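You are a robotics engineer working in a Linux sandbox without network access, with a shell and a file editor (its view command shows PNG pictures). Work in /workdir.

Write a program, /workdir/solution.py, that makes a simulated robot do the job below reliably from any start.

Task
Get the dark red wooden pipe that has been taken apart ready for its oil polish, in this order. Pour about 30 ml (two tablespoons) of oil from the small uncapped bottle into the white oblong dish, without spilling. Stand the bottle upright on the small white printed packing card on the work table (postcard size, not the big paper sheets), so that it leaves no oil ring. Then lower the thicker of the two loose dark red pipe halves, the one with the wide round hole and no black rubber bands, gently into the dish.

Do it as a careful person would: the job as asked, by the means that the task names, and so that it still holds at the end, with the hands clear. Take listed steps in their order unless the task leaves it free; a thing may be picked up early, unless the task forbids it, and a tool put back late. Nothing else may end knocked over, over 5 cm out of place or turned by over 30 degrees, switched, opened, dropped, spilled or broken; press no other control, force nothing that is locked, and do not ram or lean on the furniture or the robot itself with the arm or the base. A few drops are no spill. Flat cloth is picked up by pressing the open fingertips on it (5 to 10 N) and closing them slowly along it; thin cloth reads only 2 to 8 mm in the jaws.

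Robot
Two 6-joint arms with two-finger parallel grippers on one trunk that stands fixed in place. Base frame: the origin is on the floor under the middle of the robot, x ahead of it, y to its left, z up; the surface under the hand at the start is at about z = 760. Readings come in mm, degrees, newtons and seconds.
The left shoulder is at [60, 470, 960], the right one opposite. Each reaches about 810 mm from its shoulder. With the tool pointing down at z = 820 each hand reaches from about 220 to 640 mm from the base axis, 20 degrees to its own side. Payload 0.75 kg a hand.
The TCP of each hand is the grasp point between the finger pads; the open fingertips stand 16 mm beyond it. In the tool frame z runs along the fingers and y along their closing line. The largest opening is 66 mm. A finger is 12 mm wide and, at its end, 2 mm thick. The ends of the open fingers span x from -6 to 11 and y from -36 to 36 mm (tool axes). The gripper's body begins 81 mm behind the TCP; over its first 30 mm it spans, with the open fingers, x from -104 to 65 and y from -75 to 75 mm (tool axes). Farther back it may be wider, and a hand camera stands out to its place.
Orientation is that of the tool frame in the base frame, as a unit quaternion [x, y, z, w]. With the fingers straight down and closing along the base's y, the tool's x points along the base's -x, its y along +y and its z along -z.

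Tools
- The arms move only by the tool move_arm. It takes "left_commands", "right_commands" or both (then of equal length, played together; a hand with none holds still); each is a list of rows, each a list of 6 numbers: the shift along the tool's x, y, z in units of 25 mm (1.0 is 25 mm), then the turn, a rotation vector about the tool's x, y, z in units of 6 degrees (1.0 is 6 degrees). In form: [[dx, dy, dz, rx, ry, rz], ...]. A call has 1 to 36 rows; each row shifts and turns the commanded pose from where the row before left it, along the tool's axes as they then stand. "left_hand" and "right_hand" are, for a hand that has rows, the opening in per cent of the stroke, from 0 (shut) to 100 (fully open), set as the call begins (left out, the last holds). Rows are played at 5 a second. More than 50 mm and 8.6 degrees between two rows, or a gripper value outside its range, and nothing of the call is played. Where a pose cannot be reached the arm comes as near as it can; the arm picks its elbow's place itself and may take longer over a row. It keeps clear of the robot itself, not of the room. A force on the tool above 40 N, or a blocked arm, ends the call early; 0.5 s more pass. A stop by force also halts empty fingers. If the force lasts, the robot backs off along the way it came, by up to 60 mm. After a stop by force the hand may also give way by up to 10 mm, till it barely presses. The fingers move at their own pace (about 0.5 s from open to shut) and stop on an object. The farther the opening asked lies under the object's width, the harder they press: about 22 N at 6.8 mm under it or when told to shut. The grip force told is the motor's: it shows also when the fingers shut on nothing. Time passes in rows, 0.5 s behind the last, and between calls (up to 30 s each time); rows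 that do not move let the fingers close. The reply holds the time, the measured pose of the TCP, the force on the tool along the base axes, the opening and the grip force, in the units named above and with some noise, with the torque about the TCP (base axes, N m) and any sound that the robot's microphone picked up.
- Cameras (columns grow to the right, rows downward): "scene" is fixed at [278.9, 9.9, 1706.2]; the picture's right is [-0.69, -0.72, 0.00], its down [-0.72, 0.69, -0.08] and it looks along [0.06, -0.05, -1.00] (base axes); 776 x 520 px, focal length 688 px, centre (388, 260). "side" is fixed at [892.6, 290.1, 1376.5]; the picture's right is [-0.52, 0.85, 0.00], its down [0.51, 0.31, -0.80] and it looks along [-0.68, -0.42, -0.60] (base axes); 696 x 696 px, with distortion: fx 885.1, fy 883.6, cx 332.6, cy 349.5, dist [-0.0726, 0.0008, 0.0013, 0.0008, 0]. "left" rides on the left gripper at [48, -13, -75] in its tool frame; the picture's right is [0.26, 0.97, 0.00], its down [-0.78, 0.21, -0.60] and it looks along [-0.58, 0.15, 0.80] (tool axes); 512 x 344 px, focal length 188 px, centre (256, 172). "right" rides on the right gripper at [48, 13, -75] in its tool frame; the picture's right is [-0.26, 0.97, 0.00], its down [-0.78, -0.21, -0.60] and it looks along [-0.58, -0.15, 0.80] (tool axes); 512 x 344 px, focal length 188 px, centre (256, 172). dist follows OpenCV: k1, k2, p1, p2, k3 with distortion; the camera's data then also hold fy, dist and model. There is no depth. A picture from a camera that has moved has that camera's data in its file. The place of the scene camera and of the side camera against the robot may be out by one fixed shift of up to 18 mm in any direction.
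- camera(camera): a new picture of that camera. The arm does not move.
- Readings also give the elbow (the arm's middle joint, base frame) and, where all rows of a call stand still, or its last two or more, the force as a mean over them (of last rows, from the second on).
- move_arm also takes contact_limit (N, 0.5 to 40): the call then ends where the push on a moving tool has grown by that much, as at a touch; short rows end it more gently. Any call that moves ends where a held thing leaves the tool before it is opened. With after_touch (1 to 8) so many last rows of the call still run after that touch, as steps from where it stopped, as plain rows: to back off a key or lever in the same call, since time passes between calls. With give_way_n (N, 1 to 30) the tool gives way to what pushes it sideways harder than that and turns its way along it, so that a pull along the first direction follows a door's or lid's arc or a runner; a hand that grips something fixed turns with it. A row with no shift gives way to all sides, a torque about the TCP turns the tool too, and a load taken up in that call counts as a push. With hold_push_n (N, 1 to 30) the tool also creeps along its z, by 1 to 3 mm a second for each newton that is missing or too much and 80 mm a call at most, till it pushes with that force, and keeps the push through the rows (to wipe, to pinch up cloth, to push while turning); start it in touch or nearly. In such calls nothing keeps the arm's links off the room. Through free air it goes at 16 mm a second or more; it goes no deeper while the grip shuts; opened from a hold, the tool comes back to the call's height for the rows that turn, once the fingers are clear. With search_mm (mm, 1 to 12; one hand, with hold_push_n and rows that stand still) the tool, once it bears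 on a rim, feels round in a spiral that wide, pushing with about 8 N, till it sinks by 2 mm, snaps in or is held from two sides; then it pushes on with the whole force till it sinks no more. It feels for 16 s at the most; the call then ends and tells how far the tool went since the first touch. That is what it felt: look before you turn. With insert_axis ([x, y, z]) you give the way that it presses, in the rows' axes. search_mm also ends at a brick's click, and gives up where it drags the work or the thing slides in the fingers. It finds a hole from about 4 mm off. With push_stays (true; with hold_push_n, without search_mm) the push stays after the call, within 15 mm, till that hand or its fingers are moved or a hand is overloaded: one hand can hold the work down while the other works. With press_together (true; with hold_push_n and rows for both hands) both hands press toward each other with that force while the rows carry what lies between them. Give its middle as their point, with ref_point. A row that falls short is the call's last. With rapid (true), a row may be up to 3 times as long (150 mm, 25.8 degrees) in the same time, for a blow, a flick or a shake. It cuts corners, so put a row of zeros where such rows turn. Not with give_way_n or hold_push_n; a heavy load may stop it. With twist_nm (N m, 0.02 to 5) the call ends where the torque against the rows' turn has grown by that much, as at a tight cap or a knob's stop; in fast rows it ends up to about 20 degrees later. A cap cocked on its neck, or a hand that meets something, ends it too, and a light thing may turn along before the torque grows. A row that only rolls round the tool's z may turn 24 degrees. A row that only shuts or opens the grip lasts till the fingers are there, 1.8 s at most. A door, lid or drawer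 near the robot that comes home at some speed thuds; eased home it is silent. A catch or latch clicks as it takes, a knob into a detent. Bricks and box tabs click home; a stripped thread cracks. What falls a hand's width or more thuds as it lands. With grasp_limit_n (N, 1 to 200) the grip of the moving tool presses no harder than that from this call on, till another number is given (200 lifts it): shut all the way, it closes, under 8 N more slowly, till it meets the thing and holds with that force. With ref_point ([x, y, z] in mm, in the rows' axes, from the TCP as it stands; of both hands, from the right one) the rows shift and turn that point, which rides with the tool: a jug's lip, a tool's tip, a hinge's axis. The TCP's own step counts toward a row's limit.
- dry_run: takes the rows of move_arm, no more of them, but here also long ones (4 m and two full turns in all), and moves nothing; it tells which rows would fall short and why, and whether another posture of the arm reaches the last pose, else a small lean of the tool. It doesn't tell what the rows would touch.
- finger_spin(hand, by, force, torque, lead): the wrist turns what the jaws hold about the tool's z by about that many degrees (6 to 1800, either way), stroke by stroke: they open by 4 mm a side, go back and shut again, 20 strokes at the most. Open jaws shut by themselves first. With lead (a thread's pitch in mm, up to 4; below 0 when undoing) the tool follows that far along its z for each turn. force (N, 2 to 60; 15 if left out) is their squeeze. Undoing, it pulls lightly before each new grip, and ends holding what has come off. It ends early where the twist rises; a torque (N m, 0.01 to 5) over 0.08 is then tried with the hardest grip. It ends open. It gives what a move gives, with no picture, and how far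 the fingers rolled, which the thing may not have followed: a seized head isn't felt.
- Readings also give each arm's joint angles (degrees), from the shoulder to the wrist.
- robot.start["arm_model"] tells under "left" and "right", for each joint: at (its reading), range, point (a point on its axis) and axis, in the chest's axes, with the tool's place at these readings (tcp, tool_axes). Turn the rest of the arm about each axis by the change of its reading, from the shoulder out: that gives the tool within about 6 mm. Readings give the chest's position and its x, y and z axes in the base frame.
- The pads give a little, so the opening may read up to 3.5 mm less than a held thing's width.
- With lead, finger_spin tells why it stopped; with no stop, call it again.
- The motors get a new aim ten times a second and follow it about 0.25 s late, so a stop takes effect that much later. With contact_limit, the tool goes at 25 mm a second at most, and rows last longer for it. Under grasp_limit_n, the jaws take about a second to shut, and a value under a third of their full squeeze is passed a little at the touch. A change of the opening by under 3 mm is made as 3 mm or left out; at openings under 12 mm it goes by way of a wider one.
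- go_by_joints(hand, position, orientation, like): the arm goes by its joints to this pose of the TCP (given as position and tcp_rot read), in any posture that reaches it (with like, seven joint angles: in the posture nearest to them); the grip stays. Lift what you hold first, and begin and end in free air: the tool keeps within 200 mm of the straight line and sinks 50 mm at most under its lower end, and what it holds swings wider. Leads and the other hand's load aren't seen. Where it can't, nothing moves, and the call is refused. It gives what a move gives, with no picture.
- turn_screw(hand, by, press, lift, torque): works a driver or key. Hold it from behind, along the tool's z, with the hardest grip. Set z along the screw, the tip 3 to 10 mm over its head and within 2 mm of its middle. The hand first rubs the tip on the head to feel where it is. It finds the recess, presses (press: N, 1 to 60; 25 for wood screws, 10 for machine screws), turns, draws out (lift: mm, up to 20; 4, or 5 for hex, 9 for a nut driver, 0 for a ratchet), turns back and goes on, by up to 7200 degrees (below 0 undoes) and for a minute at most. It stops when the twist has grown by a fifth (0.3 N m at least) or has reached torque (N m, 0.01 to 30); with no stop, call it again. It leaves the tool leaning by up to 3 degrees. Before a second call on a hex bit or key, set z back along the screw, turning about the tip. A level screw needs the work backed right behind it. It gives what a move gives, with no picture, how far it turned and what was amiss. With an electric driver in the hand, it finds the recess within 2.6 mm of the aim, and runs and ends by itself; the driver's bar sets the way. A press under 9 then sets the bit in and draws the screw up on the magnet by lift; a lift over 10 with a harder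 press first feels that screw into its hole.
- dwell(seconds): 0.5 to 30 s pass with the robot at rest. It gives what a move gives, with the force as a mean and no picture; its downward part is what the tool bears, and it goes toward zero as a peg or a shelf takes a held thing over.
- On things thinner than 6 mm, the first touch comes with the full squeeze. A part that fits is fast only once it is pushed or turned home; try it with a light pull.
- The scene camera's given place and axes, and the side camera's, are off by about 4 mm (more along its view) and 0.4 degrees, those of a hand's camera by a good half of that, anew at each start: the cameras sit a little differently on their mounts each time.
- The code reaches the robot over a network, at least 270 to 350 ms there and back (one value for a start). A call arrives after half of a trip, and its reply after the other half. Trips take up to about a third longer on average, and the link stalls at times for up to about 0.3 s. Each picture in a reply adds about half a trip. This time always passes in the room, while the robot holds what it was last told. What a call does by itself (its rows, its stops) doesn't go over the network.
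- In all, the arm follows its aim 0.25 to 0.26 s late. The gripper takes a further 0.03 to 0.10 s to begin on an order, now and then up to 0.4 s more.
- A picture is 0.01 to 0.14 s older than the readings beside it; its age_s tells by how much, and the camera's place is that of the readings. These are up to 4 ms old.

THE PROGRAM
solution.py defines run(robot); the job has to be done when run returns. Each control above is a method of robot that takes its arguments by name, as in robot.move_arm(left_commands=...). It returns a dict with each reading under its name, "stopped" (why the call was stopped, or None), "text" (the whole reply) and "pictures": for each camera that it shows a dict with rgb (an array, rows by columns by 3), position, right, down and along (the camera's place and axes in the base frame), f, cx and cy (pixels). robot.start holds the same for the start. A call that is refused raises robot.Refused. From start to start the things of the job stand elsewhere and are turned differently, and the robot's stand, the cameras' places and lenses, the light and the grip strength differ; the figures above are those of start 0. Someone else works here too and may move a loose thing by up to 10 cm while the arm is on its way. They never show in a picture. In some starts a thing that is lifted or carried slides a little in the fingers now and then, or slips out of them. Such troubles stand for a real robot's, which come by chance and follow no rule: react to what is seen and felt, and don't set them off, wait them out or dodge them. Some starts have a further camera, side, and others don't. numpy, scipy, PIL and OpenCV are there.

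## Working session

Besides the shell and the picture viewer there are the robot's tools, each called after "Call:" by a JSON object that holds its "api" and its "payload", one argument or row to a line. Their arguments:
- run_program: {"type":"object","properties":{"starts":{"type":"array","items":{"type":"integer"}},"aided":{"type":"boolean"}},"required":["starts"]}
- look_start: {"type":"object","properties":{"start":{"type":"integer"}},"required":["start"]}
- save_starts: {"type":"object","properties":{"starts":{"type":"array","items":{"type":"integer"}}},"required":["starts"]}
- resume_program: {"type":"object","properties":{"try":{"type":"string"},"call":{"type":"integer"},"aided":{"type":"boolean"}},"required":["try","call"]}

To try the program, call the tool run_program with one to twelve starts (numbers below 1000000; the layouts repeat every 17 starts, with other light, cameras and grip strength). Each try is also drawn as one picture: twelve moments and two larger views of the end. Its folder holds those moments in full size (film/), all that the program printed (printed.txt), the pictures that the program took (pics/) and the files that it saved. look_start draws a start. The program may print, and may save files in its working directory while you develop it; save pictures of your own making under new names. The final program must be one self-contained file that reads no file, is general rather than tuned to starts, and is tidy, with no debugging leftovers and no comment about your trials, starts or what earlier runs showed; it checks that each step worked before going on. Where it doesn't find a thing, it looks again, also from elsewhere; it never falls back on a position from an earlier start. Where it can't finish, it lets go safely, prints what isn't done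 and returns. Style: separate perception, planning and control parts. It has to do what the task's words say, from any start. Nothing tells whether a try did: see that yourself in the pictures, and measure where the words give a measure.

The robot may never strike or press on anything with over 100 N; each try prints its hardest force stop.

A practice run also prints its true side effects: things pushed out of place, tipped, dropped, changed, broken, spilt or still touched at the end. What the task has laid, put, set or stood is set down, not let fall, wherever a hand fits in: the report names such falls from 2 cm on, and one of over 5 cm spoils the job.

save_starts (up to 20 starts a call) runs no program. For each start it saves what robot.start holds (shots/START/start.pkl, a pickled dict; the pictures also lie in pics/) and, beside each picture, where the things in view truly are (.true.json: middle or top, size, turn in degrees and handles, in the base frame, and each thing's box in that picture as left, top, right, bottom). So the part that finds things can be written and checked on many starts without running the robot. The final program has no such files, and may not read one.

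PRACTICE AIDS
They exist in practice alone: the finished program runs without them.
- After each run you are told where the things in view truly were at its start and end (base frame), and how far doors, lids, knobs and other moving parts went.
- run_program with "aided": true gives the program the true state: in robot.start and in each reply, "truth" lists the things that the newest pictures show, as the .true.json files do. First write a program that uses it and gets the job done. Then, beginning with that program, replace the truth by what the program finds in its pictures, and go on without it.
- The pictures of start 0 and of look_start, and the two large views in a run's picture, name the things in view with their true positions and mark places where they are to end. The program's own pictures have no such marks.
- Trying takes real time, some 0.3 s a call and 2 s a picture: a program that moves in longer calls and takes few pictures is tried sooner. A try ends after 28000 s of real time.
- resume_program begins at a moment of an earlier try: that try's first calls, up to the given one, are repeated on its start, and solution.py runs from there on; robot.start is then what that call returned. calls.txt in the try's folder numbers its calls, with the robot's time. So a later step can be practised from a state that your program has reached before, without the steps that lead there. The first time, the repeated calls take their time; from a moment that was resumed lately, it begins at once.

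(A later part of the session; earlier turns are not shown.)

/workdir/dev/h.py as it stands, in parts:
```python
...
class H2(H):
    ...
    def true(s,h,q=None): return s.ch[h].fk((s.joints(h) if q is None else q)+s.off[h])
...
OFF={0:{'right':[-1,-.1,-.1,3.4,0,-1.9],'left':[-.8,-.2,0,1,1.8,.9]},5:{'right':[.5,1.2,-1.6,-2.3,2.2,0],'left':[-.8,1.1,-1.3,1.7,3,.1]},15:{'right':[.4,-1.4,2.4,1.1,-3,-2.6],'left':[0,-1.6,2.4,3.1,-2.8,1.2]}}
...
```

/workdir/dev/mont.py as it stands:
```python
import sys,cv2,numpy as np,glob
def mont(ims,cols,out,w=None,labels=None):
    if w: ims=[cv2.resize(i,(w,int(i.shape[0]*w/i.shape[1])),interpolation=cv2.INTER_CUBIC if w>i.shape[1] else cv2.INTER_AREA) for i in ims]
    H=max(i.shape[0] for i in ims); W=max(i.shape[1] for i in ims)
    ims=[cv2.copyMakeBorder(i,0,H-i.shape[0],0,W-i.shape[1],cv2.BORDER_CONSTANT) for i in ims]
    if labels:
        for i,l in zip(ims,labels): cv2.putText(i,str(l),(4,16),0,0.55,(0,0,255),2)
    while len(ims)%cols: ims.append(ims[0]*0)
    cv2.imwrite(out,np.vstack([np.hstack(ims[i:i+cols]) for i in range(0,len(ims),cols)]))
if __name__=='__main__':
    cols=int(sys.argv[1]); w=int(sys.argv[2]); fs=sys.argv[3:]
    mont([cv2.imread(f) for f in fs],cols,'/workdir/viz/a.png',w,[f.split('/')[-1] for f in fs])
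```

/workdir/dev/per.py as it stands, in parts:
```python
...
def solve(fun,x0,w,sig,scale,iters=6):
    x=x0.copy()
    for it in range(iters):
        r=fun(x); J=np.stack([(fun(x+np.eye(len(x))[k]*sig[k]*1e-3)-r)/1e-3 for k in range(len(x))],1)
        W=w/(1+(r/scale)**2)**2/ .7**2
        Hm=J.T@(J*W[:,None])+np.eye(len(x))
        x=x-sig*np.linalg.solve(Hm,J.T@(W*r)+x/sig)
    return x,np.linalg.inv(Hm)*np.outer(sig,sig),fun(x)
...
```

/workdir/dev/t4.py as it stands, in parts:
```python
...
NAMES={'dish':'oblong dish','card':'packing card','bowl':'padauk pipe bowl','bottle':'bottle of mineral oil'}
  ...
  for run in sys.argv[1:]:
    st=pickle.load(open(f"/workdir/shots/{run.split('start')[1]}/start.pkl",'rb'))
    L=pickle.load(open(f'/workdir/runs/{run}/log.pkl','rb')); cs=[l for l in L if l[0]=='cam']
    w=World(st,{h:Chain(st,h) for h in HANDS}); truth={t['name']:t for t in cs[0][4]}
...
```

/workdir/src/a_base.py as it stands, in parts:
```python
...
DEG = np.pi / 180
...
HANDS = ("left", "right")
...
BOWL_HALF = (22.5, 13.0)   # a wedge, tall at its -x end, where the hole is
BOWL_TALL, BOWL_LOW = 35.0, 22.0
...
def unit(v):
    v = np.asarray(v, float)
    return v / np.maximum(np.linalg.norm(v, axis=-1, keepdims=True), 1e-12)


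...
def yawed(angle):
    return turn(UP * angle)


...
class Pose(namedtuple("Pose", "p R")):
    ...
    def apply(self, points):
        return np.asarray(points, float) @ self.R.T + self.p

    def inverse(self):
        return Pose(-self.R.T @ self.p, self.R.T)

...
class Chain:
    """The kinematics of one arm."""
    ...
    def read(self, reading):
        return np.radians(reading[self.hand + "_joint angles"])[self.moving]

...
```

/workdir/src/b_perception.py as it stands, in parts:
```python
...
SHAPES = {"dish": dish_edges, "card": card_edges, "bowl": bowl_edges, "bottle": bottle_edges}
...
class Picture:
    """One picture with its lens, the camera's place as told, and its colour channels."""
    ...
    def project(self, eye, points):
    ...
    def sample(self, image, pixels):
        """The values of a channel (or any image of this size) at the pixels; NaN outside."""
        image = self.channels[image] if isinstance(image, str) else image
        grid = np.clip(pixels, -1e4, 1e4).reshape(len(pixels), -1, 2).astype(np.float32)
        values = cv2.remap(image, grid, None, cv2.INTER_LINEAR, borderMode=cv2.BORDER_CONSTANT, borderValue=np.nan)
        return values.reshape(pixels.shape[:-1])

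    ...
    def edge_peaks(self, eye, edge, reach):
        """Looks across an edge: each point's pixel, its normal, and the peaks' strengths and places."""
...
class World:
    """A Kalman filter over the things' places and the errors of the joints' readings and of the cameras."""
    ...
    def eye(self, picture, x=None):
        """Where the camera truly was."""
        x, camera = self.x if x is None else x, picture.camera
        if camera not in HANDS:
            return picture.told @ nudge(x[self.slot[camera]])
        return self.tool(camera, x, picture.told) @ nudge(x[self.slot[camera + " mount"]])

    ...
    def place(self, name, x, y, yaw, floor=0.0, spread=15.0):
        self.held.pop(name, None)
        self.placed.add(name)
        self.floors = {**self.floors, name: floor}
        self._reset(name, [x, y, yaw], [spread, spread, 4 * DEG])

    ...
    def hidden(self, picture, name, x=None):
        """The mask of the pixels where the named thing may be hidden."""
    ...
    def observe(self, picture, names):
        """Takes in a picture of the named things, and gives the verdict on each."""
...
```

```bash
cd /workdir; cat solution.py; python3 - <<'E'
import pickle,json
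d=pickle.load(open('shots/0/start.pkl','rb'))
print(d.keys())
print(json.dumps(d['arm_model']['right']))
for t in json.load(open('shots/0/pics/000_scene.true.json'))['things']: print(t)
E
python3 dev/t4.py 004_start0
```

```text
import sys; sys.path.insert(0,'/workdir/dev')
from h import *
def run(robot):
    print(robot.start.keys())
    h=H2(robot,start=pickle.load(open('/workdir/shots/0/start.pkl','rb')),off=OFF[0])
    try:
        h.go(right=[h.at('right',[480,0,900],25),h.at('right',[400,-170,900],25)],left=[h.at('left',[430,170,950],60),h.at('left',[470,110,900],85)],step=15,tag='away')
        for t in (0,5,15,30):
            if t: robot.dwell(seconds=t)
            h.cam('left',f'w{t}'); h.cam('side',f'w{t}')
    finally: h.save()
dict_keys(['stopped', 'text', 't', 'left_position', 'left_tcp_rot', 'left_contact_force', 'left_moment', 'left_grip_width', 'left_grip_force', 'left_joint angles', 'left_elbow', 'right_position', 'right_tcp_rot', 'right_contact_force', 'right_moment', 'right_grip_width', 'right_grip_force', 'right_joint angles', 'right_elbow', 'chest position', 'chest axes', 'pictures', 'arm_model'])
{"at": [43.05, 17.47, 0.0, 81.19, 0.01, 81.93, 42.87], "range": [[-175.0, 175.0], [-104.0, 70.0], [0.0, 0.0], [2.0, 178.0], [-175.0, 175.0], [-105.0, 126.0], [-175.0, 175.0]], "point": [[60.0, -470.0, -48.0], [60.0, -470.0, 0.0], [60.0, -470.0, 0.0], [167.3, -369.8, 268.3], [311.8, -234.8, 238.2], [384.0, -167.3, 223.2], [383.2, -168.0, 118.4]], "axis": [[0.0, 0.0, 1.0], [-0.6827, 0.7307, 0.0], [0.0, 0.0, 0.0], [-0.6827, 0.7307, 0.0], [0.7224, 0.6749, -0.1505], [-0.6827, 0.7307, 0.0001], [-0.0076, -0.0069, -0.9999]], "slides": [false, false, false, false, false, false, false], "tcp": [382.6, -168.7, 23.4], "tool_axes": [[-1.0, -0.0024, 0.0068], [-0.0025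, 1.0, -0.0069], [-0.0068, -0.0069, -1.0]]}
{'name': 'bottle of mineral oil', 'centre': [369.0, -146.0, 821.0], 'size': [46.0, 46.0, 123.0], 'yaw': -111.0, 'tilt': 0, 'foot_top_z': [760.0, 883.0], 'box': [409, 157, 447, 201]}
{'name': 'oblong dish', 'centre': [494.0, 74.0, 768.0], 'size': [224.0, 110.0, 17.0], 'yaw': 97.0, 'tilt': 0, 'foot_top_z': [760.0, 777.0], 'box': [162, 144, 324, 314]}
{'name': 'packing card', 'centre': [477.0, -131.0, 761.0], 'size': [127.0, 76.0, 2.0], 'yaw': -72.0, 'tilt': 0, 'foot_top_z': [760.0, 761.0], 'box': [317, 84, 408, 189]}
{'name': 'padauk pipe bowl', 'centre': [360.0, 40.0, 777.0], 'size': [45.0, 34.0, 35.0], 'yaw': -90.0, 'tilt': 0, 'foot_top_z': [760.0, 795.0], 'box': [310, 264, 350, 302]}
{'name': 'lid', 'centre': [540.0, -300.0, 767.0], 'size': [27.0, 27.0, 14.0], 'yaw': -90.0, 'tilt': 0, 'foot_top_z': [760.0, 774.0], 'box': [419, 9, 430, 26]}
{'name': 'blue polishing cloth', 'centre': [445.0, 46.0, 772.0], 'corners': [[476.0, 28.0, 767.0], [462.0, 75.0, 770.0], [417.0, 62.0, 764.0], [427.0, 15.0, 767.0]], 'top_z': 780.0, 'own_corners': [[476.0, 28.0, 767.0], [462.0, 75.0, 770.0], [417.0, 62.0, 764.0], [427.0, 15.0, 767.0]], 'lies_open': 0.95, 'box': [260, 215, 311, 264]}
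{'name': 'padauk pipe stem', 'centre': [468.0, 106.0, 775.0], 'size': [45.0, 34.0, 22.0], 'yaw': -90.0, 'tilt': 0, 'foot_top_z': [764.0, 786.0], 'box': [221, 239, 259, 277]}
{'name': 'pat of beeswax', 'centre': [497.0, 157.0, 768.0], 'size': [26.0, 21.0, 8.0], 'yaw': 59.0, 'tilt': 0, 'foot_top_z': [764.0, 772.0], 'box': [188, 262, 208, 277]}
{'name': 'paper towel', 'centre': [715.0, -15.0, 760.0], 'corners': [[855.0, -265.0, 763.0], [855.0, 235.0, 760.0], [575.0, 235.0, 761.0], [575.0, -265.0, 762.0]], 'top_z': 763.0, 'own_corners': [[575.0, 235.0, 761.0], [575.0, -265.0, 762.0], [855.0, -265.0, 763.0], [855.0, 235.0, 760.0]], 'lies_open': 1.0, 'box': [58, 0, 368, 268]}
{'name': 'lid', 'centre': [735.0, -325.0, 780.0], 'size': [82.0, 82.0, 10.0], 'yaw': -78.0, 'tilt': 0, 'foot_top_z': [775.0, 785.0]}
{'name': 'tin of paste wax', 'centre': [735.0, -325.0, 770.0], 'size': [74.0, 74.0, 21.0], 'yaw': -78.0, 'tilt': 0, 'foot_top_z': [760.0, 781.0]}
scene ++++ (274, 290, 1.6)  [-1.2 -2.2 -1.1 -2.3  0.5 -2.1 -0.6 -2.7] 761.1 0.4
right ++X+ (175, 209, 3.1) [-1.2 -0.1 -0.2  3.9  0.7 -1.8] [-4.4 -0.9 -4.5 -1.2 -3.2 -0.6 -4.3 -1.1] 760.5 0.3
right +++. (204, 246, 1.5) [-1.2 -0.1 -0.2  4.   0.5 -1.7] [-3.7 -1.2 -3.8 -1.3 -2.7 -0.8 -3.6 -1.1] 760.7 0.3
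right +++. (207, 246, 0.7) [-1.2 -0.1 -0.1  4.   0.5 -1.7] [-3.5 -1.2 -3.5 -1.1 -2.6 -0.8 -3.5 -1. ] 760.7 0.3
right +++. (213, 240, 2.3) [-1.3  0.3 -0.5  3.6  0.3 -2.2] [-1.1 -0.7 -0.7 -0.7 -0.2 -0.6 -0.7 -0.7] 759.3 0.3
right +... (69, 70, 0.9) [-1.2  0.2 -0.3  3.6  0.2 -2.2] [-1.1 -0.2 -0.9 -0.1 -0.3 -0.  -1.  -0. ] 759.3 0.2
right +... (64, 82, 1.0) [-1.2  0.2 -0.5  3.5  0.2 -2.2] [-0.9 -0.2 -0.7 -0.1 -0.1  0.  -0.8  0. ] 759.3 0.2
right ++.+ (155, 176, 2.0) [-1.2  0.2 -0.3  3.6  0.2 -2.1] [ 0.  -0.3  0.3 -0.2  0.9 -0.2  0.1 -0.1] 758.7 0.3
right X... (5, 5, 0.1) [-1.2  0.2 -0.3  3.6  0.2 -2.1] [ 0.  -0.3  0.3 -0.2  0.9 -0.2  0.1 -0.1] 758.7 0.4
right X... (6, 18, 0.4) [-1.2  0.2 -0.3  3.6  0.2 -2.1] [ 0.  -0.3  0.3 -0.2  0.9 -0.2  0.1 -0.1] 758.7 0.2
right +.++ (190, 210, 1.2) [-1.1  0.3 -0.2  3.7  0.1 -2.1] [ 0.3 -0.1  0.6  0.   1.   0.   0.3  0. ] 758.4 0.3
right +++. (175, 199, 0.9) [-1.1  0.2 -0.1  3.7  0.2 -2.1] [ 0.5 -0.3  0.8 -0.2  1.2 -0.3  0.5 -0.3] 758.4 0.3
left +++. (182, 213, 1.6) [-0.8  0.1 -0.1  1.1  1.5  0.7] [ 0.7 -0.6  0.9 -0.5  1.3 -0.4  0.5 -0.5] 758.1 0.3
left +.+. (140, 186, 1.4) [-0.9  0.1 -0.1  1.   1.4  0.7] [ 0.3 -0.3  0.6 -0.3  1.  -0.2  0.3 -0.3] 757.9 0.3
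left +.+X (150, 170, 1.4) [-0.9 -0.1 -0.   0.9  1.5  0.8] [ 0.   0.   0.4  0.   0.6  0.   0.1 -0.1] 757.9 0.3
left ++++ (180, 231, 1.5) [-0.8 -0.3  0.4  0.9  1.5  0.9] [-1.2  1.1 -0.6  1.1 -0.5  0.9 -0.7  0.7] 758.2 0.3
left ++.+ (177, 199, 1.9) [-0.9 -0.4  0.6  1.1  1.5  1.1] [-1.7  1.4 -0.7  1.2 -1.1  0.9 -1.   0.7] 757.9 0.3
left ++.. (139, 150, 1.4) [-0.9 -0.3  0.5  1.1  1.3  1.1] [-1.9  1.5 -0.9  1.3 -1.3  1.  -1.1  0.7] 758.1 0.3
left +++. (185, 213, 1.2) [-0.9 -0.3  0.5  1.1  1.3  0.9] [-1.9  1.5 -0.8  1.2 -1.3  0.9 -1.   0.6] 758.2 0.3
left ..+X (117, 182, 1.5) [-0.9 -0.4  0.5  1.1  1.4  0.8] [-2.1  1.7 -1.   1.4 -1.5  1.1 -1.2  0.7] 758.1 0.3
left ..+X (104, 162, 1.4) [-0.9 -0.5  0.5  1.3  1.6  0.7] [-2.3  1.8 -1.1  1.5 -1.7  1.2 -1.3  0.8] 758.2 0.3
left +++. (191, 218, 2.8) [-1.1 -0.4  0.5  1.2  1.8  0.7] [-3.6  3.  -2.1  2.5 -3.   2.  -2.2  1.6] 758.4 0.3
left X+++ (171, 183, 1.6) [-1.1 -0.3  0.5  1.1  1.7  0.9] [-3.6  3.  -2.1  2.6 -3.   2.  -2.2  1.6] 758.1 0.6
left +.+. (107, 157, 1.4) [-1.  -0.3  0.3  1.1  1.7  1. ] [-3.8  3.1 -2.2  2.7 -3.2  2.2 -2.4  1.7] 758.2 0.3
```

View /workdir/start0/pics/000_side.png

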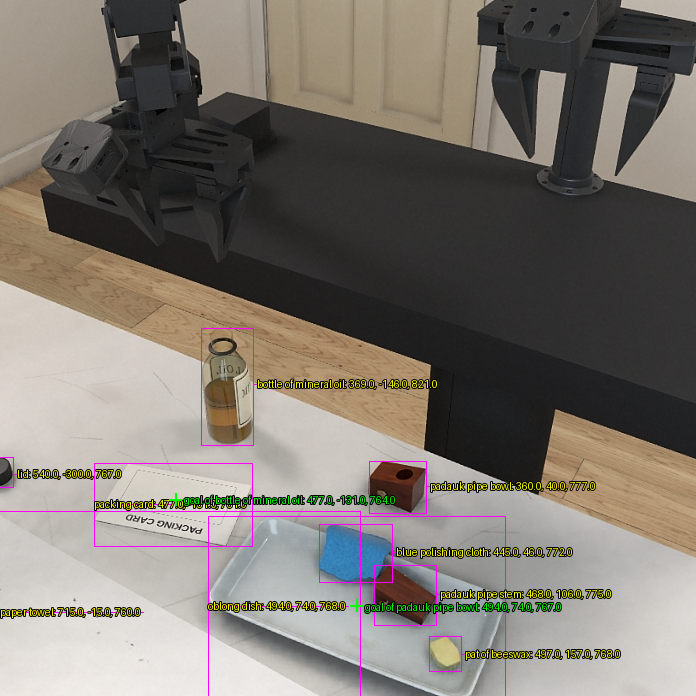

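```bash
cd /workdir; cat dev/mont.py dev/crop.py; python3 dev/mont.py 2 900 viz/f1.png viz/f10.png viz/f19.png viz/f20.png
```

```text
import sys,cv2,numpy as np,glob
def mont(ims,cols,out,w=None,labels=None):
    if w: ims=[cv2.resize(i,(w,int(i.shape[0]*w/i.shape[1])),interpolation=cv2.INTER_CUBIC if w>i.shape[1] else cv2.INTER_AREA) for i in ims]
    H=max(i.shape[0] for i in ims); W=max(i.shape[1] for i in ims)
    ims=[cv2.copyMakeBorder(i,0,H-i.shape[0],0,W-i.shape[1],cv2.BORDER_CONSTANT) for i in ims]
    if labels:
        for i,l in zip(ims,labels): cv2.putText(i,str(l),(4,16),0,0.55,(0,0,255),2)
    while len(ims)%cols: ims.append(ims[0]*0)
    cv2.imwrite(out,np.vstack([np.hstack(ims[i:i+cols]) for i in range(0,len(ims),cols)]))
if __name__=='__main__':
    cols=int(sys.argv[1]); w=int(sys.argv[2]); fs=sys.argv[3:]
    mont([cv2.imread(f) for f in fs],cols,'/workdir/viz/a.png',w,[f.split('/')[-1] for f in fs])
import cv2,numpy as np,sys
sys.path.insert(0,'/workdir/dev')
from mont import mont
def crop(f,cx,cy,w,h,z):
    im=cv2.imread(f); c=cv2.getRectSubPix(im,(w,h),(cx,cy))
    return cv2.resize(c,None,fx=z,fy=z,interpolation=cv2.INTER_CUBIC)
```

View /workdir/viz/a.png

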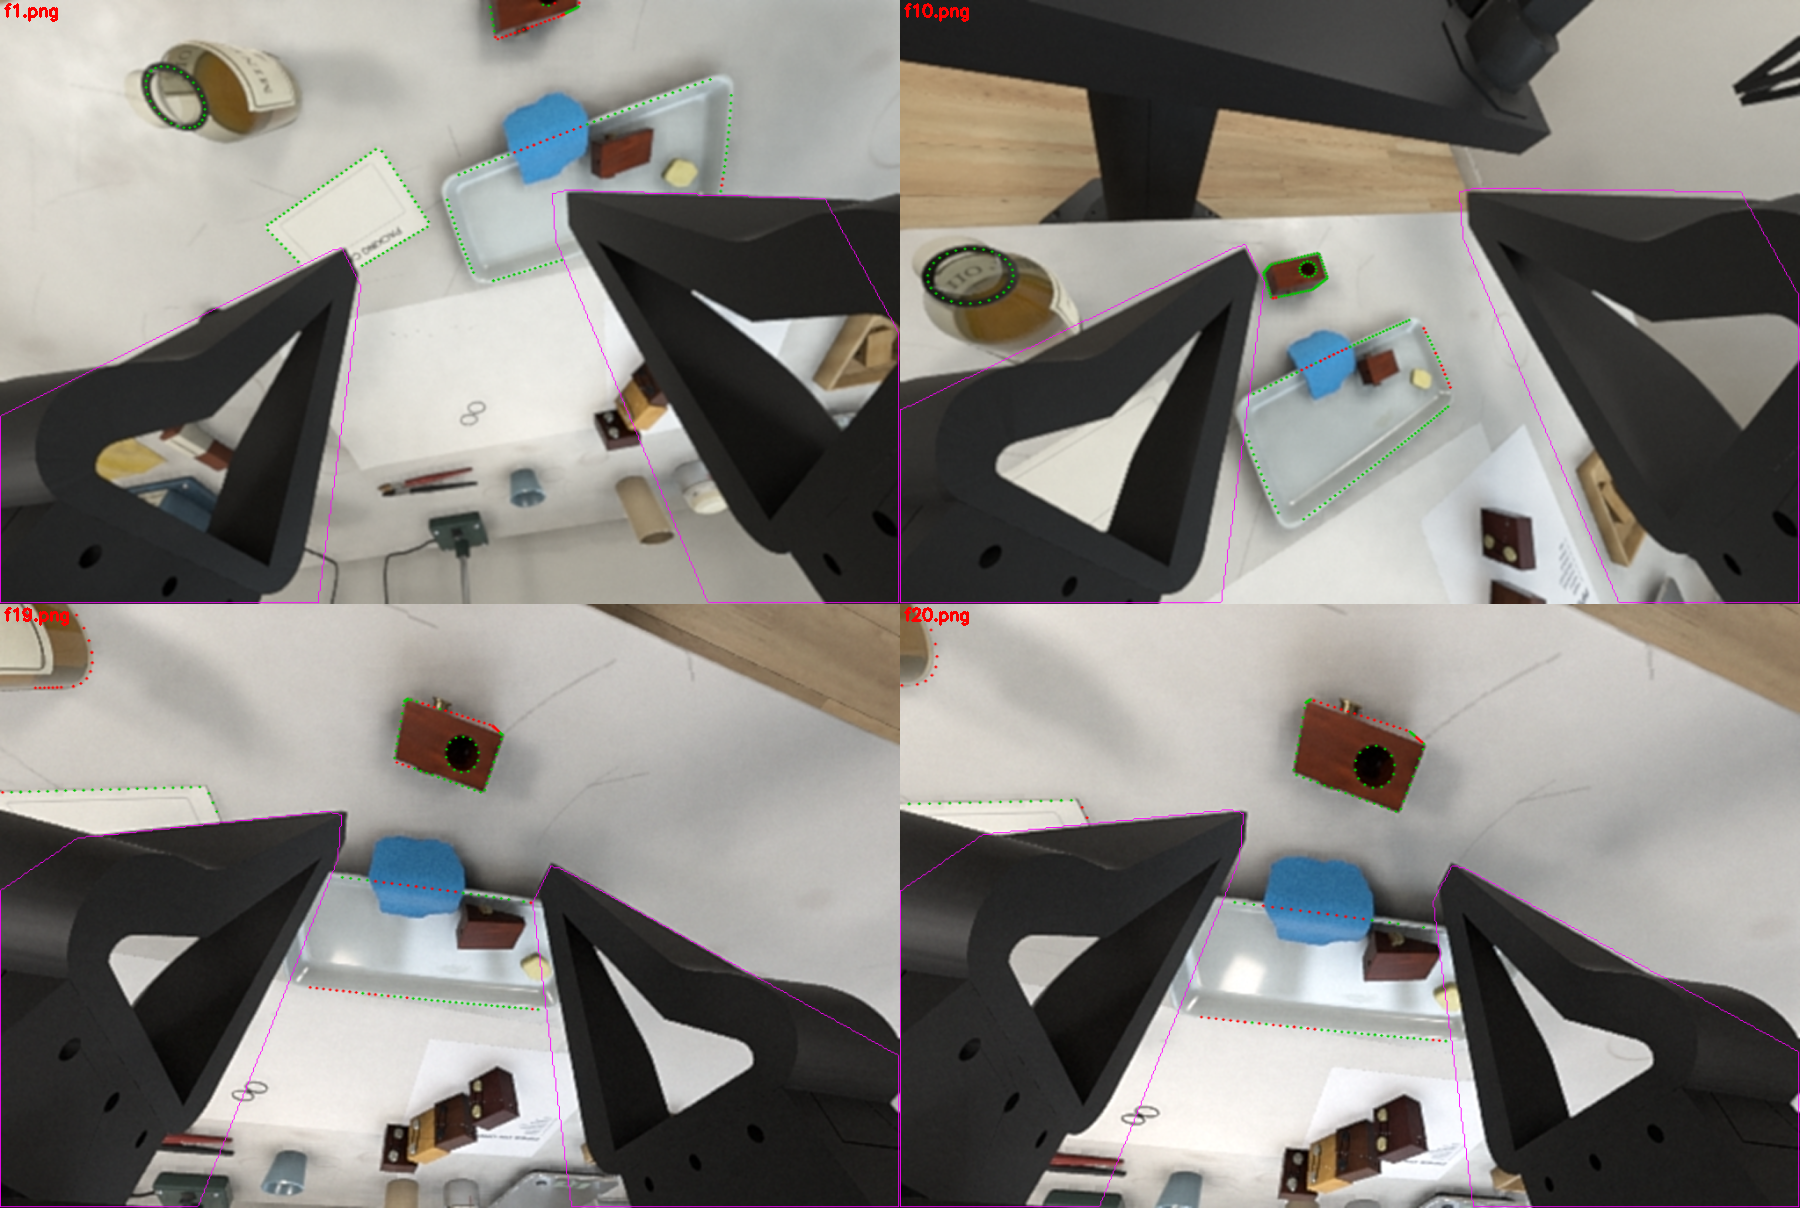

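```bash
cd /workdir; cat > dev/t5.py <<'E'
import sys,pickle,time; sys.path.insert(0,'/workdir/dev')
from t4 import *
from scipy.optimize import least_squares
DIM=['dish x','dish y','dish z','card x','card y','card z','bowl x','bowl y','tall','low','hole x','hole r','ring r','ring z','oil r','oil z','step px','cx','cy']
def disp(name,e):
    P=e.points; D=np.zeros((len(P),3,len(DIM)))
    if name in('dish','card'):
        b=0 if name=='dish' else 3
        D[:,:,b+int(e.part[-1])%2]=e.outward; D[:,2,b+2]=1
    elif name=='bowl':
        t=(P[:,0]/BOWL_HALF[0]+1)/2; top=P[:,2]/(BOWL_TALL+(BOWL_LOW-BOWL_TALL)*t)
        D[:,2,8]=top*(1-t); D[:,2,9]=top*t
        if e.part=='hole': D[:,0,10]=1; D[:,:,11]=e.outward
        else: D[:,0,6]=P[:,0]/BOWL_HALF[0]; D[:,1,7]=P[:,1]/BOWL_HALF[1]
    else:
        b=12 if e.part=='ring' else 14
        D[:,:,b]=unit(P*[1,1,0]); D[:,2,b+1]=1
    return D
data=[];worlds=[]
for ri,run in enumerate(['004_start0','004_start5','004_start15']):
    st=pickle.load(open(f"/workdir/shots/{run.split('start')[1]}/start.pkl",'rb'))
    L=pickle.load(open(f'/workdir/runs/{run}/log.pkl','rb')); cs=[l for l in L if l[0]=='cam']
    w=World(st,{h:Chain(st,h) for h in HANDS}); truth={t['name']:t for t in cs[0][4]}
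    for n,k in NAMES.items():
        w.place(n,*truth[k]['centre'][:2],truth[k]['yaw']*DEG,spread=1.5 if n=='bowl' else .4)
    w.cov[0,0]=.01
    for l in cs:
        w.reading=l[5]; pic=Picture(l[2],l[3]); v=w.observe(pic,list(SHAPES)); eye=w.eye(pic)
        for n in SHAPES:
            if not v[n] and n!='bowl': continue
            pose=w.pose(n); hid=w.hidden(pic,n)
            for e in SHAPES[n](pose.inverse().apply(eye.p)):
                px,nr,s,pl=pic.edge_peaks(eye,e._replace(points=pose.apply(e.points),along=e.along@pose.R.T,outward=e.outward@pose.R.T),4)
                j=(s/(1+(pl/2.5)**2)).argmax(1); i=np.arange(len(j)); ok=(s[i,j]>.5)&(pic.sample(hid,px)<.5)
                if ok.any(): data.append((ri,pic,l[5],n,e.points[ok],disp(n,e)[ok],(px+pl[i,j][:,None]*nr)[ok],nr[ok],e.look.width==0))
    worlds.append((w,np.array([[*truth[k]['centre'][:2],truth[k]['yaw']*DEG] for k in NAMES.values()])))
nx=len(worlds[0][0].x); nd=len(DIM)
x0=np.r_[np.zeros(nd),np.concatenate([w.x for w,_ in worlds])]
def resid(X,only=None):
    out=[]; cache={}
    for ri,pic,rd,n,P,D,tg,nr,step in data:
        if only is not None and ri!=only: out.append(np.zeros(len(P))); continue
        w=worlds[ri][0]; x=X[nd+ri*nx:nd+(ri+1)*nx]; w.reading=rd
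        if id(pic) not in cache: cache[id(pic)]=w.eye(pic,x)
        out.append(((pic.project(cache[id(pic)],w.pose(n,x).apply(P+D@X[:nd]))+X[17:19]-tg)*nr).sum(1)+step*X[16])
    return np.concatenate(out)
mu=np.zeros(len(x0)); sig=np.ones(len(x0)); sig[:nd]=3; sig[16:19]=.01
for ri,(w,T) in enumerate(worlds):
    o=nd+ri*nx; sig[o]=.1; sig[o+w.slot['scene']]=[10]*3+[.4*DEG]*3
    for h in HANDS: sig[o+w.slot[h]]=3*DEG; sig[o+w.slot[h+' mount']]=[2]*3+[.25*DEG]*3
    for n,t in zip(NAMES,T): mu[o+w.slot[n]]=t; sig[o+w.slot[n]]=[.4,.4,.4*DEG] if n!='bowl' else [3,3,.4*DEG]
X=x0.copy()
for it in range(4):
    r=resid(X); J=np.zeros((len(r),len(X))); base={k:resid(X,k) for k in range(3)}
    for k in range(len(X)):
        d=np.zeros(len(X)); d[k]=sig[k]*1e-3; ri=None if k<nd else (k-nd)//nx
        J[:,k]=(resid(X+d,ri)-(r if ri is None else base[ri]))/1e-3
    W=1/(1+(r/1.0)**2)**2
    Hm=J.T@(J*W[:,None])+np.eye(len(X)); X=X-sig*np.linalg.solve(Hm,J.T@(W*r)+(X-mu)/sig)
    print(np.median(np.abs(r)),{k:round(float(v),2) for k,v in zip(DIM,X)})
for ri,(w,T) in enumerate(worlds):
    x=X[nd+ri*nx:]; 
    for h in HANDS: print(ri,h,np.degrees(x[w.slot[h]]),x[w.slot[h+' mount']][:3],np.degrees(x[w.slot[h+' mount']][3:]))
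    for n,t in zip(NAMES,T): print('  ',n,(x[w.slot[n]]-t)[:2]@yawed(t[2])[:2,:2],np.degrees(x[w.slot[n]]-t)[2].round(1))
r=resid(X); o=0; per={}
for d in data: per.setdefault((d[0],d[1].camera,id(d[1])),[]).extend(r[o:o+len(d[4])]); o+=len(d[4])
print([(k[0],k[1][0],round(float(np.median(np.abs(v))),2)) for k,v in per.items()])
E
time python3 dev/t5.py
```

```text
0.7192686251133793 {'dish x': 0.54, 'dish y': 0.3, 'dish z': -0.6, 'card x': 0.06, 'card y': -0.12, 'card z': 0.64, 'bowl x': -0.19, 'bowl y': -0.15, 'tall': -0.21, 'low': 0.42, 'hole x': 0.26, 'hole r': -0.08, 'ring r': -0.27, 'ring z': 0.48, 'oil r': -0.97, 'oil z': 0.73, 'step px': -0.01, 'cx': 0.0, 'cy': 0.0}
0.41228107251691876 {'dish x': 0.76, 'dish y': 0.4, 'dish z': -0.88, 'card x': 0.06, 'card y': -0.11, 'card z': 0.75, 'bowl x': -0.28, 'bowl y': -0.23, 'tall': -0.23, 'low': 0.56, 'hole x': 0.37, 'hole r': -0.14, 'ring r': -0.34, 'ring z': 0.66, 'oil r': -1.37, 'oil z': 1.12, 'step px': -0.01, 'cx': 0.0, 'cy': 0.0}
0.34468532843976507 {'dish x': 0.86, 'dish y': 0.42, 'dish z': -1.03, 'card x': 0.04, 'card y': -0.11, 'card z': 0.71, 'bowl x': -0.33, 'bowl y': -0.28, 'tall': -0.27, 'low': 0.6, 'hole x': 0.42, 'hole r': -0.17, 'ring r': -0.36, 'ring z': 0.66, 'oil r': -1.53, 'oil z': 1.14, 'step px': -0.01, 'cx': 0.0, 'cy': 0.0}
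0.3106590593946714 {'dish x': 0.91, 'dish y': 0.41, 'dish z': -1.07, 'card x': 0.02, 'card y': -0.11, 'card z': 0.68, 'bowl x': -0.35, 'bowl y': -0.32, 'tall': -0.27, 'low': 0.64, 'hole x': 0.43, 'hole r': -0.19, 'ring r': -0.37, 'ring z': 0.63, 'oil r': -1.59, 'oil z': 1.11, 'step px': -0.01, 'cx': 0.0, 'cy': -0.0}
0 left [-1.1  0.4 -0.4  1.2  1.8  1.2] [ 0.7  1.1 -6.3] [ 0.2 -0.1 -0.1]
0 right [-0.9  0.  -0.3  3.4  0.3 -2.3] [-2.6  1.5  1.1] [-0.1  0.1  0.1]
   dish [1.8 0.6] 0.3
   card [-0.7  1. ] 0.4
   bowl [-0.2 -1.3] 0.4
   bottle [-0.3 -0.1] -0.0
1 left [-1.5  0.5 -0.4  2.2  2.5 -0.6] [-2.   1.7 -1.6] [ 0.2 -0.1 -0. ]
1 right [ 0.3  1.  -0.9 -2.1  1.5 -0.6] [-0.3  2.2 -4.8] [ 0.1 -0.   0. ]
   dish [-1.1 -1. ] 0.3
   card [-0.2  0.1] 0.2
   bowl [ 0.1 -1.7] 0.2
   bottle [ 0.  -0.4] -0.0
2 left [-0.2 -1.5  1.4  2.8 -2.   0.6] [ 1.3 -5.5  1.4] [0.  0.1 0.1]
2 right [-0.1 -0.   0.3  1.9 -1.9 -2.9] [-1.5  0.6 -5. ] [-0.3  0.1  0.1]
   dish [-0.3  2.2] -0.8
   card [-0.3 -0. ] 0.1
   bowl [ 1.1 -0.7] -0.1
   bottle [ 0.3 -0.4] 0.0
[(0, 's', 0.14), (0, 'r', 0.5), (0, 'r', 0.2), (0, 'r', 0.3), (0, 'r', 0.44), (0, 'r', 0.25), (0, 'r', 0.62), (0, 'r', 0.21), (0, 'r', 0.34), (0, 'r', 0.39), (0, 'l', 0.16), (0, 'l', 0.18), (0, 'l', 0.43), (0, 'l', 0.2), (0, 'l', 0.2), (0, 'l', 0.25), (0, 'l', 0.13), (0, 'l', 0.22), (0, 'l', 0.44), (0, 'l', 0.34), (0, 'l', 0.2), (0, 'l', 0.5), (1, 's', 0.12), (1, 'r', 0.31), (1, 'r', 0.52), (1, 'r', 0.64), (1, 'r', 0.14), (1, 'r', 0.51), (1, 'r', 0.61), (1, 'r', 0.42), (1, 'r', 0.27), (1, 'r', 0.28), (1, 'r', 1.05), (1, 'l', 0.22), (1, 'l', 0.2), (1, 'l', 0.41), (1, 'l', 0.21), (1, 'l', 0.24), (1, 'l', 0.32), (1, 'l', 0.25), (1, 'l', 0.2), (1, 'l', 0.33), (1, 'l', 0.33), (1, 'l', 0.32), (1, 'l', 0.72), (2, 's', 0.15), (2, 'r', 0.42), (2, 'r',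 0.69), (2, 'r', 0.38), (2, 'r', 0.45), (2, 'r', 2.12), (2, 'r', 2.14), (2, 'r', 0.46), (2, 'r', 4.42), (2, 'r', 0.25), (2, 'l', 0.41), (2, 'l', 0.24), (2, 'l', 0.58), (2, 'l', 0.3), (2, 'l', 0.24), (2, 'l', 0.24), (2, 'l', 0.52), (2, 'l', 0.59), (2, 'l', 0.3), (2, 'l', 0.34), (2, 'l', 0.19), (2, 'l', 0.43)]
real	1m15.095s
user	1m35.358s
sys	0m2.720s
```

```bash
cd /workdir; ls runs/006_start0/pics runs/007_start0/pics | head -90 | tr '\n' ' '; python3 - <<'E'
import pickle,sys,cv2,numpy as np
sys.path.insert(0,'dev')
from mont import mont
L=pickle.load(open('runs/006_start0/log.pkl','rb')); cs=[l for l in L if l[0]=='cam']
print([(l[1],l[2],l[5]['t']) for l in cs])
L7=pickle.load(open('runs/007_start0/log.pkl','rb')); c7=[l for l in L7 if l[0]=='cam']
sel=[l for l in cs if l[2]=='left'][-5:]+[c7[-2]]
mont([np.ascontiguousarray(l[3]['rgb'][:,:,::-1]) for l in sel],3,'viz/a.png',640,[l[1] for l in sel])
E
```

```text
runs/006_start0/pics: 000_left.json 000_left.png 000_right.json 000_right.png 000_scene.json 000_scene.png 000_side.json 000_side.png 011_side.json 011_side.png 012_left.json 012_left.png 013_right.json 013_right.png 016_side.json 016_side.png 017_left.json 017_left.png 018_right.json 018_right.png 020_side.json 020_side.png 021_left.json 021_left.png 022_right.json 022_right.png 025_side.json 025_side.png 026_left.json 026_left.png 027_right.json 027_right.png 029_side.json 029_side.png 030_left.json 030_left.png 031_right.json 031_right.png 034_side.json 034_side.png 035_left.json 035_left.png 036_right.json 036_right.png 038_side.json 038_side.png 039_left.json 039_left.png 040_right.json 040_right.png 043_side.json 043_side.png 044_left.json 044_left.png 045_right.json 045_right.png 048_side.json 048_side.png 049_left.json 049_left.png 050_right.json 050_right.png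 052_side.json 052_side.png 053_left.json 053_left.png 054_right.json 054_right.png 058_side.json 058_side.png 059_left.json 059_left.png 060_scene.json 060_scene.png  runs/007_start0/pics: 061_left.json 061_left.png 062_side.json 062_side.png 065_left.json 065_left.png 066_side.json 066_side.png 069_left.json 069_left.png 070_side.json 070_side.png 073_left.json [('t62', 'side', 29.9), ('t62', 'left', 29.9), ('t62', 'right', 29.9), ('t66', 'side', 33.9), ('t66', 'left', 33.9), ('t66', 'right', 33.9), ('t69', 'side', 37.4), ('t69', 'left', 37.4), ('t69', 'right', 37.4), ('t72', 'side', 41.0), ('t72', 'left', 41.0), ('t72', 'right', 41.0), ('t75', 'side', 44.5), ('t75', 'left', 44.5), ('t75', 'right', 44.5), ('t78', 'side', 48.1), ('t78', 'left', 48.1), ('t78', 'right', 48.1), ('t81', 'side', 51.7), ('t81', 'left', 51.7), ('t81', 'right', 51.7), ('t84', 'side', 55.4), ('t84', 'left', 55.4), ('t84', 'right', 55.4), ('t87', 'side', 59.1), ('t87', 'left', 59.1), ('t87', 'right', 59.1), ('t90', 'side', 62.9), ('t90', 'left', 62.9), ('t90', 'right', 62.9), ('end', 'side', 70.3), ('end', 'left', 70.3), ('end', 'scene', 70.3)]
```

View /workdir/viz/a.png

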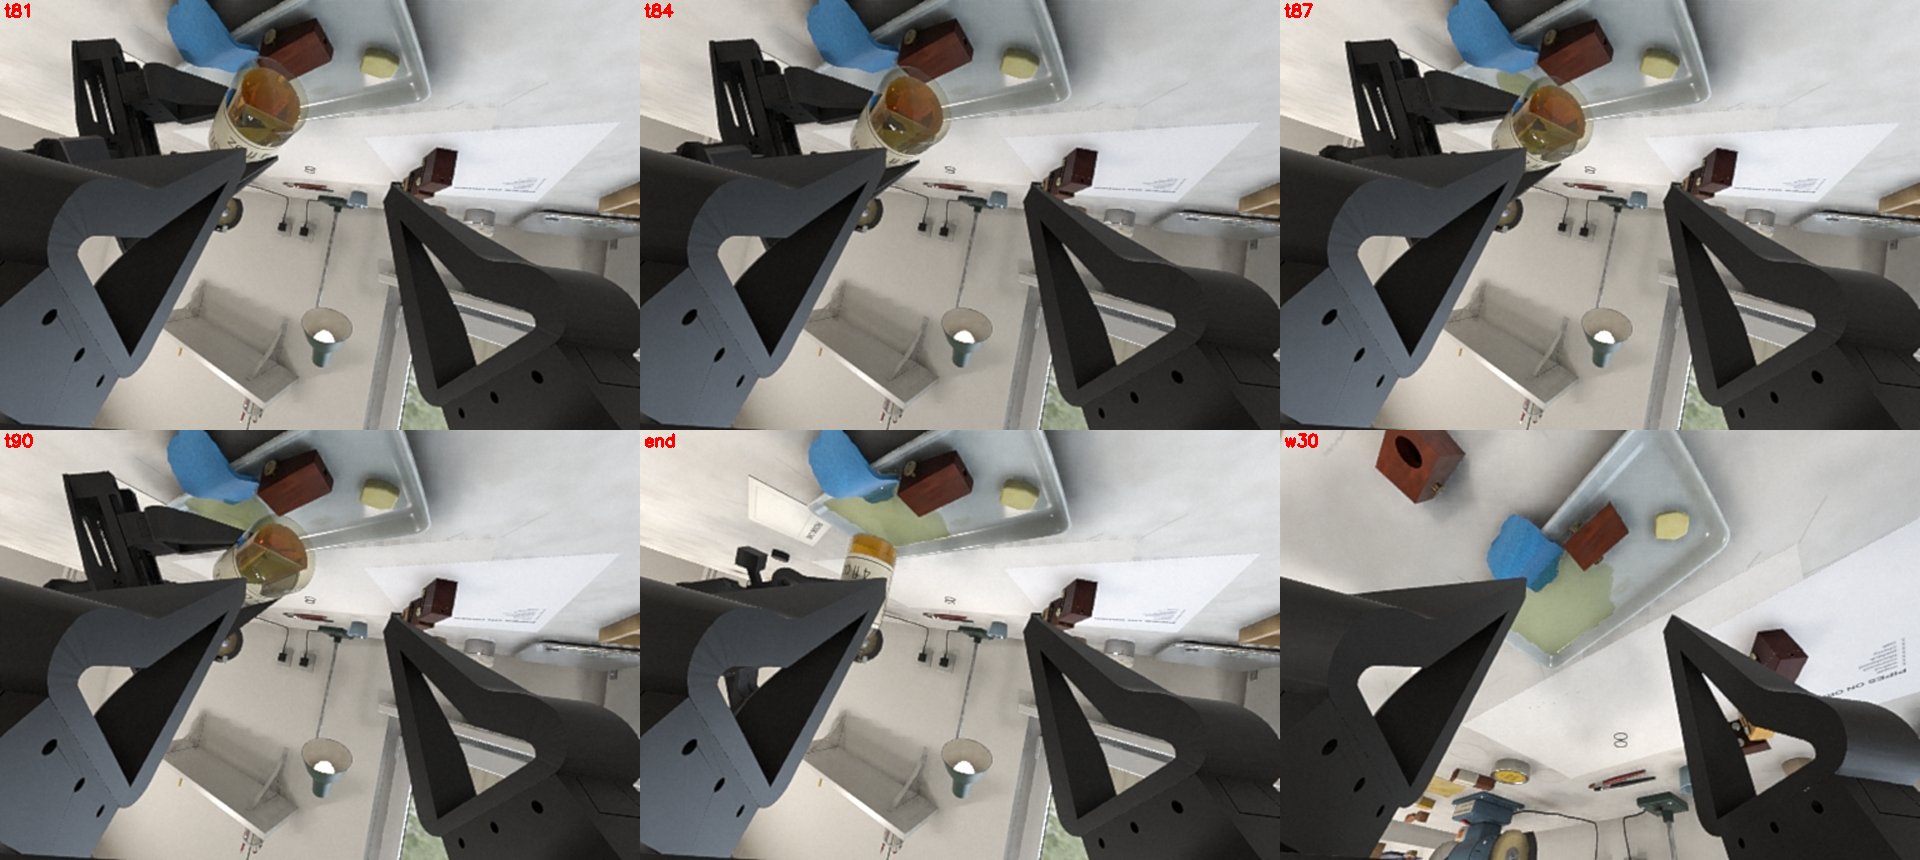

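```bash
cd /workdir; cat > dev/t6.py <<'E'
import sys; sys.path.insert(0,'/workdir/dev')
from t4 import *
from h import OFF
BOX={'rail':((-12,22),(-75,75),(-111,-81)),'top':((-104,-12),(-25,25),(-125,-70)),'cam':((22,66),(-10,35),(-100,-68)),'body':((-35,35),(-35,35),(-230,-111))}
st=pickle.load(open('/workdir/shots/0/start.pkl','rb')); ch={h:Chain(st,h) for h in HANDS}
ims=[]
def add(l,hand,z=3,half=135):
    pic=Picture(l[2],l[3]); T=ch[hand].pose(ch[hand].read(l[5])+np.radians(OFF[0][hand]))
    im=cv2.resize(((l[3]['rgb'][:,:,::-1]/255.)**.55*255).astype(np.uint8),None,fx=z,fy=z,interpolation=cv2.INTER_CUBIC)
    for b in BOX.values():
        C=np.array(list(itertools.product(*b)),float); U=((pic.project(pic.told,T.apply(C))+.5)*z).astype(int)
        for i in range(8):
            for k in(1,2,4):
                if not i&k: cv2.line(im,tuple(U[i]),tuple(U[i|k]),(0,255,0),1,cv2.LINE_AA)
    c=(pic.project(pic.told,T.apply([0,0,-85]))+.5)*z
    ims.append(cv2.getRectSubPix(im,(2*half*z,2*half*z),tuple(map(float,c))))
for run,sel in(('005_start0',None),('006_start0',None)):
    cs=[l for l in pickle.load(open(f'/workdir/runs/{run}/log.pkl','rb')) if l[0]=='cam']
    print([(i,l[1],l[2]) for i,l in enumerate(cs)][:14])
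c5=[l for l in pickle.load(open('/workdir/runs/005_start0/log.pkl','rb')) if l[0]=='cam']
add([l for l in c5 if l[2]=='side'][-1],'right',half=150); add([l for l in cs if l[2]=='side'][-2],'right',half=150); add([l for l in cs if l[2]=='side'][-1],'right',half=150);add(cs[-1],'right',half=150)
add((0,0,'side',st['pictures']['side'],0,st),'right',half=150); add((0,0,'scene',st['pictures']['scene'],0,st),'right',half=150)
mont(ims,3,'/workdir/viz/a.png',660)
mont([np.ascontiguousarray(l[3]['rgb'][:,:,::-1]) for l in [l for l in c5 if l[2]=='right'][-4:]+[l for l in cs if l[2]=='right'][-3::2]],3,'/workdir/viz/b.png',660)
E
python3 dev/t6.py
```

```text
[(0, 'pre', 'right'), (1, 'pre2', 'right'), (2, 'in', 'right'), (3, 'shut', 'right'), (4, 'lift', 'right'), (5, 'look', 'left'), (6, 'look', 'side')]
[(0, 't62', 'side'), (1, 't62', 'left'), (2, 't62', 'right'), (3, 't66', 'side'), (4, 't66', 'left'), (5, 't66', 'right'), (6, 't69', 'side'), (7, 't69', 'left'), (8, 't69', 'right'), (9, 't72', 'side'), (10, 't72', 'left'), (11, 't72', 'right'), (12, 't75', 'side'), (13, 't75', 'left')]
```

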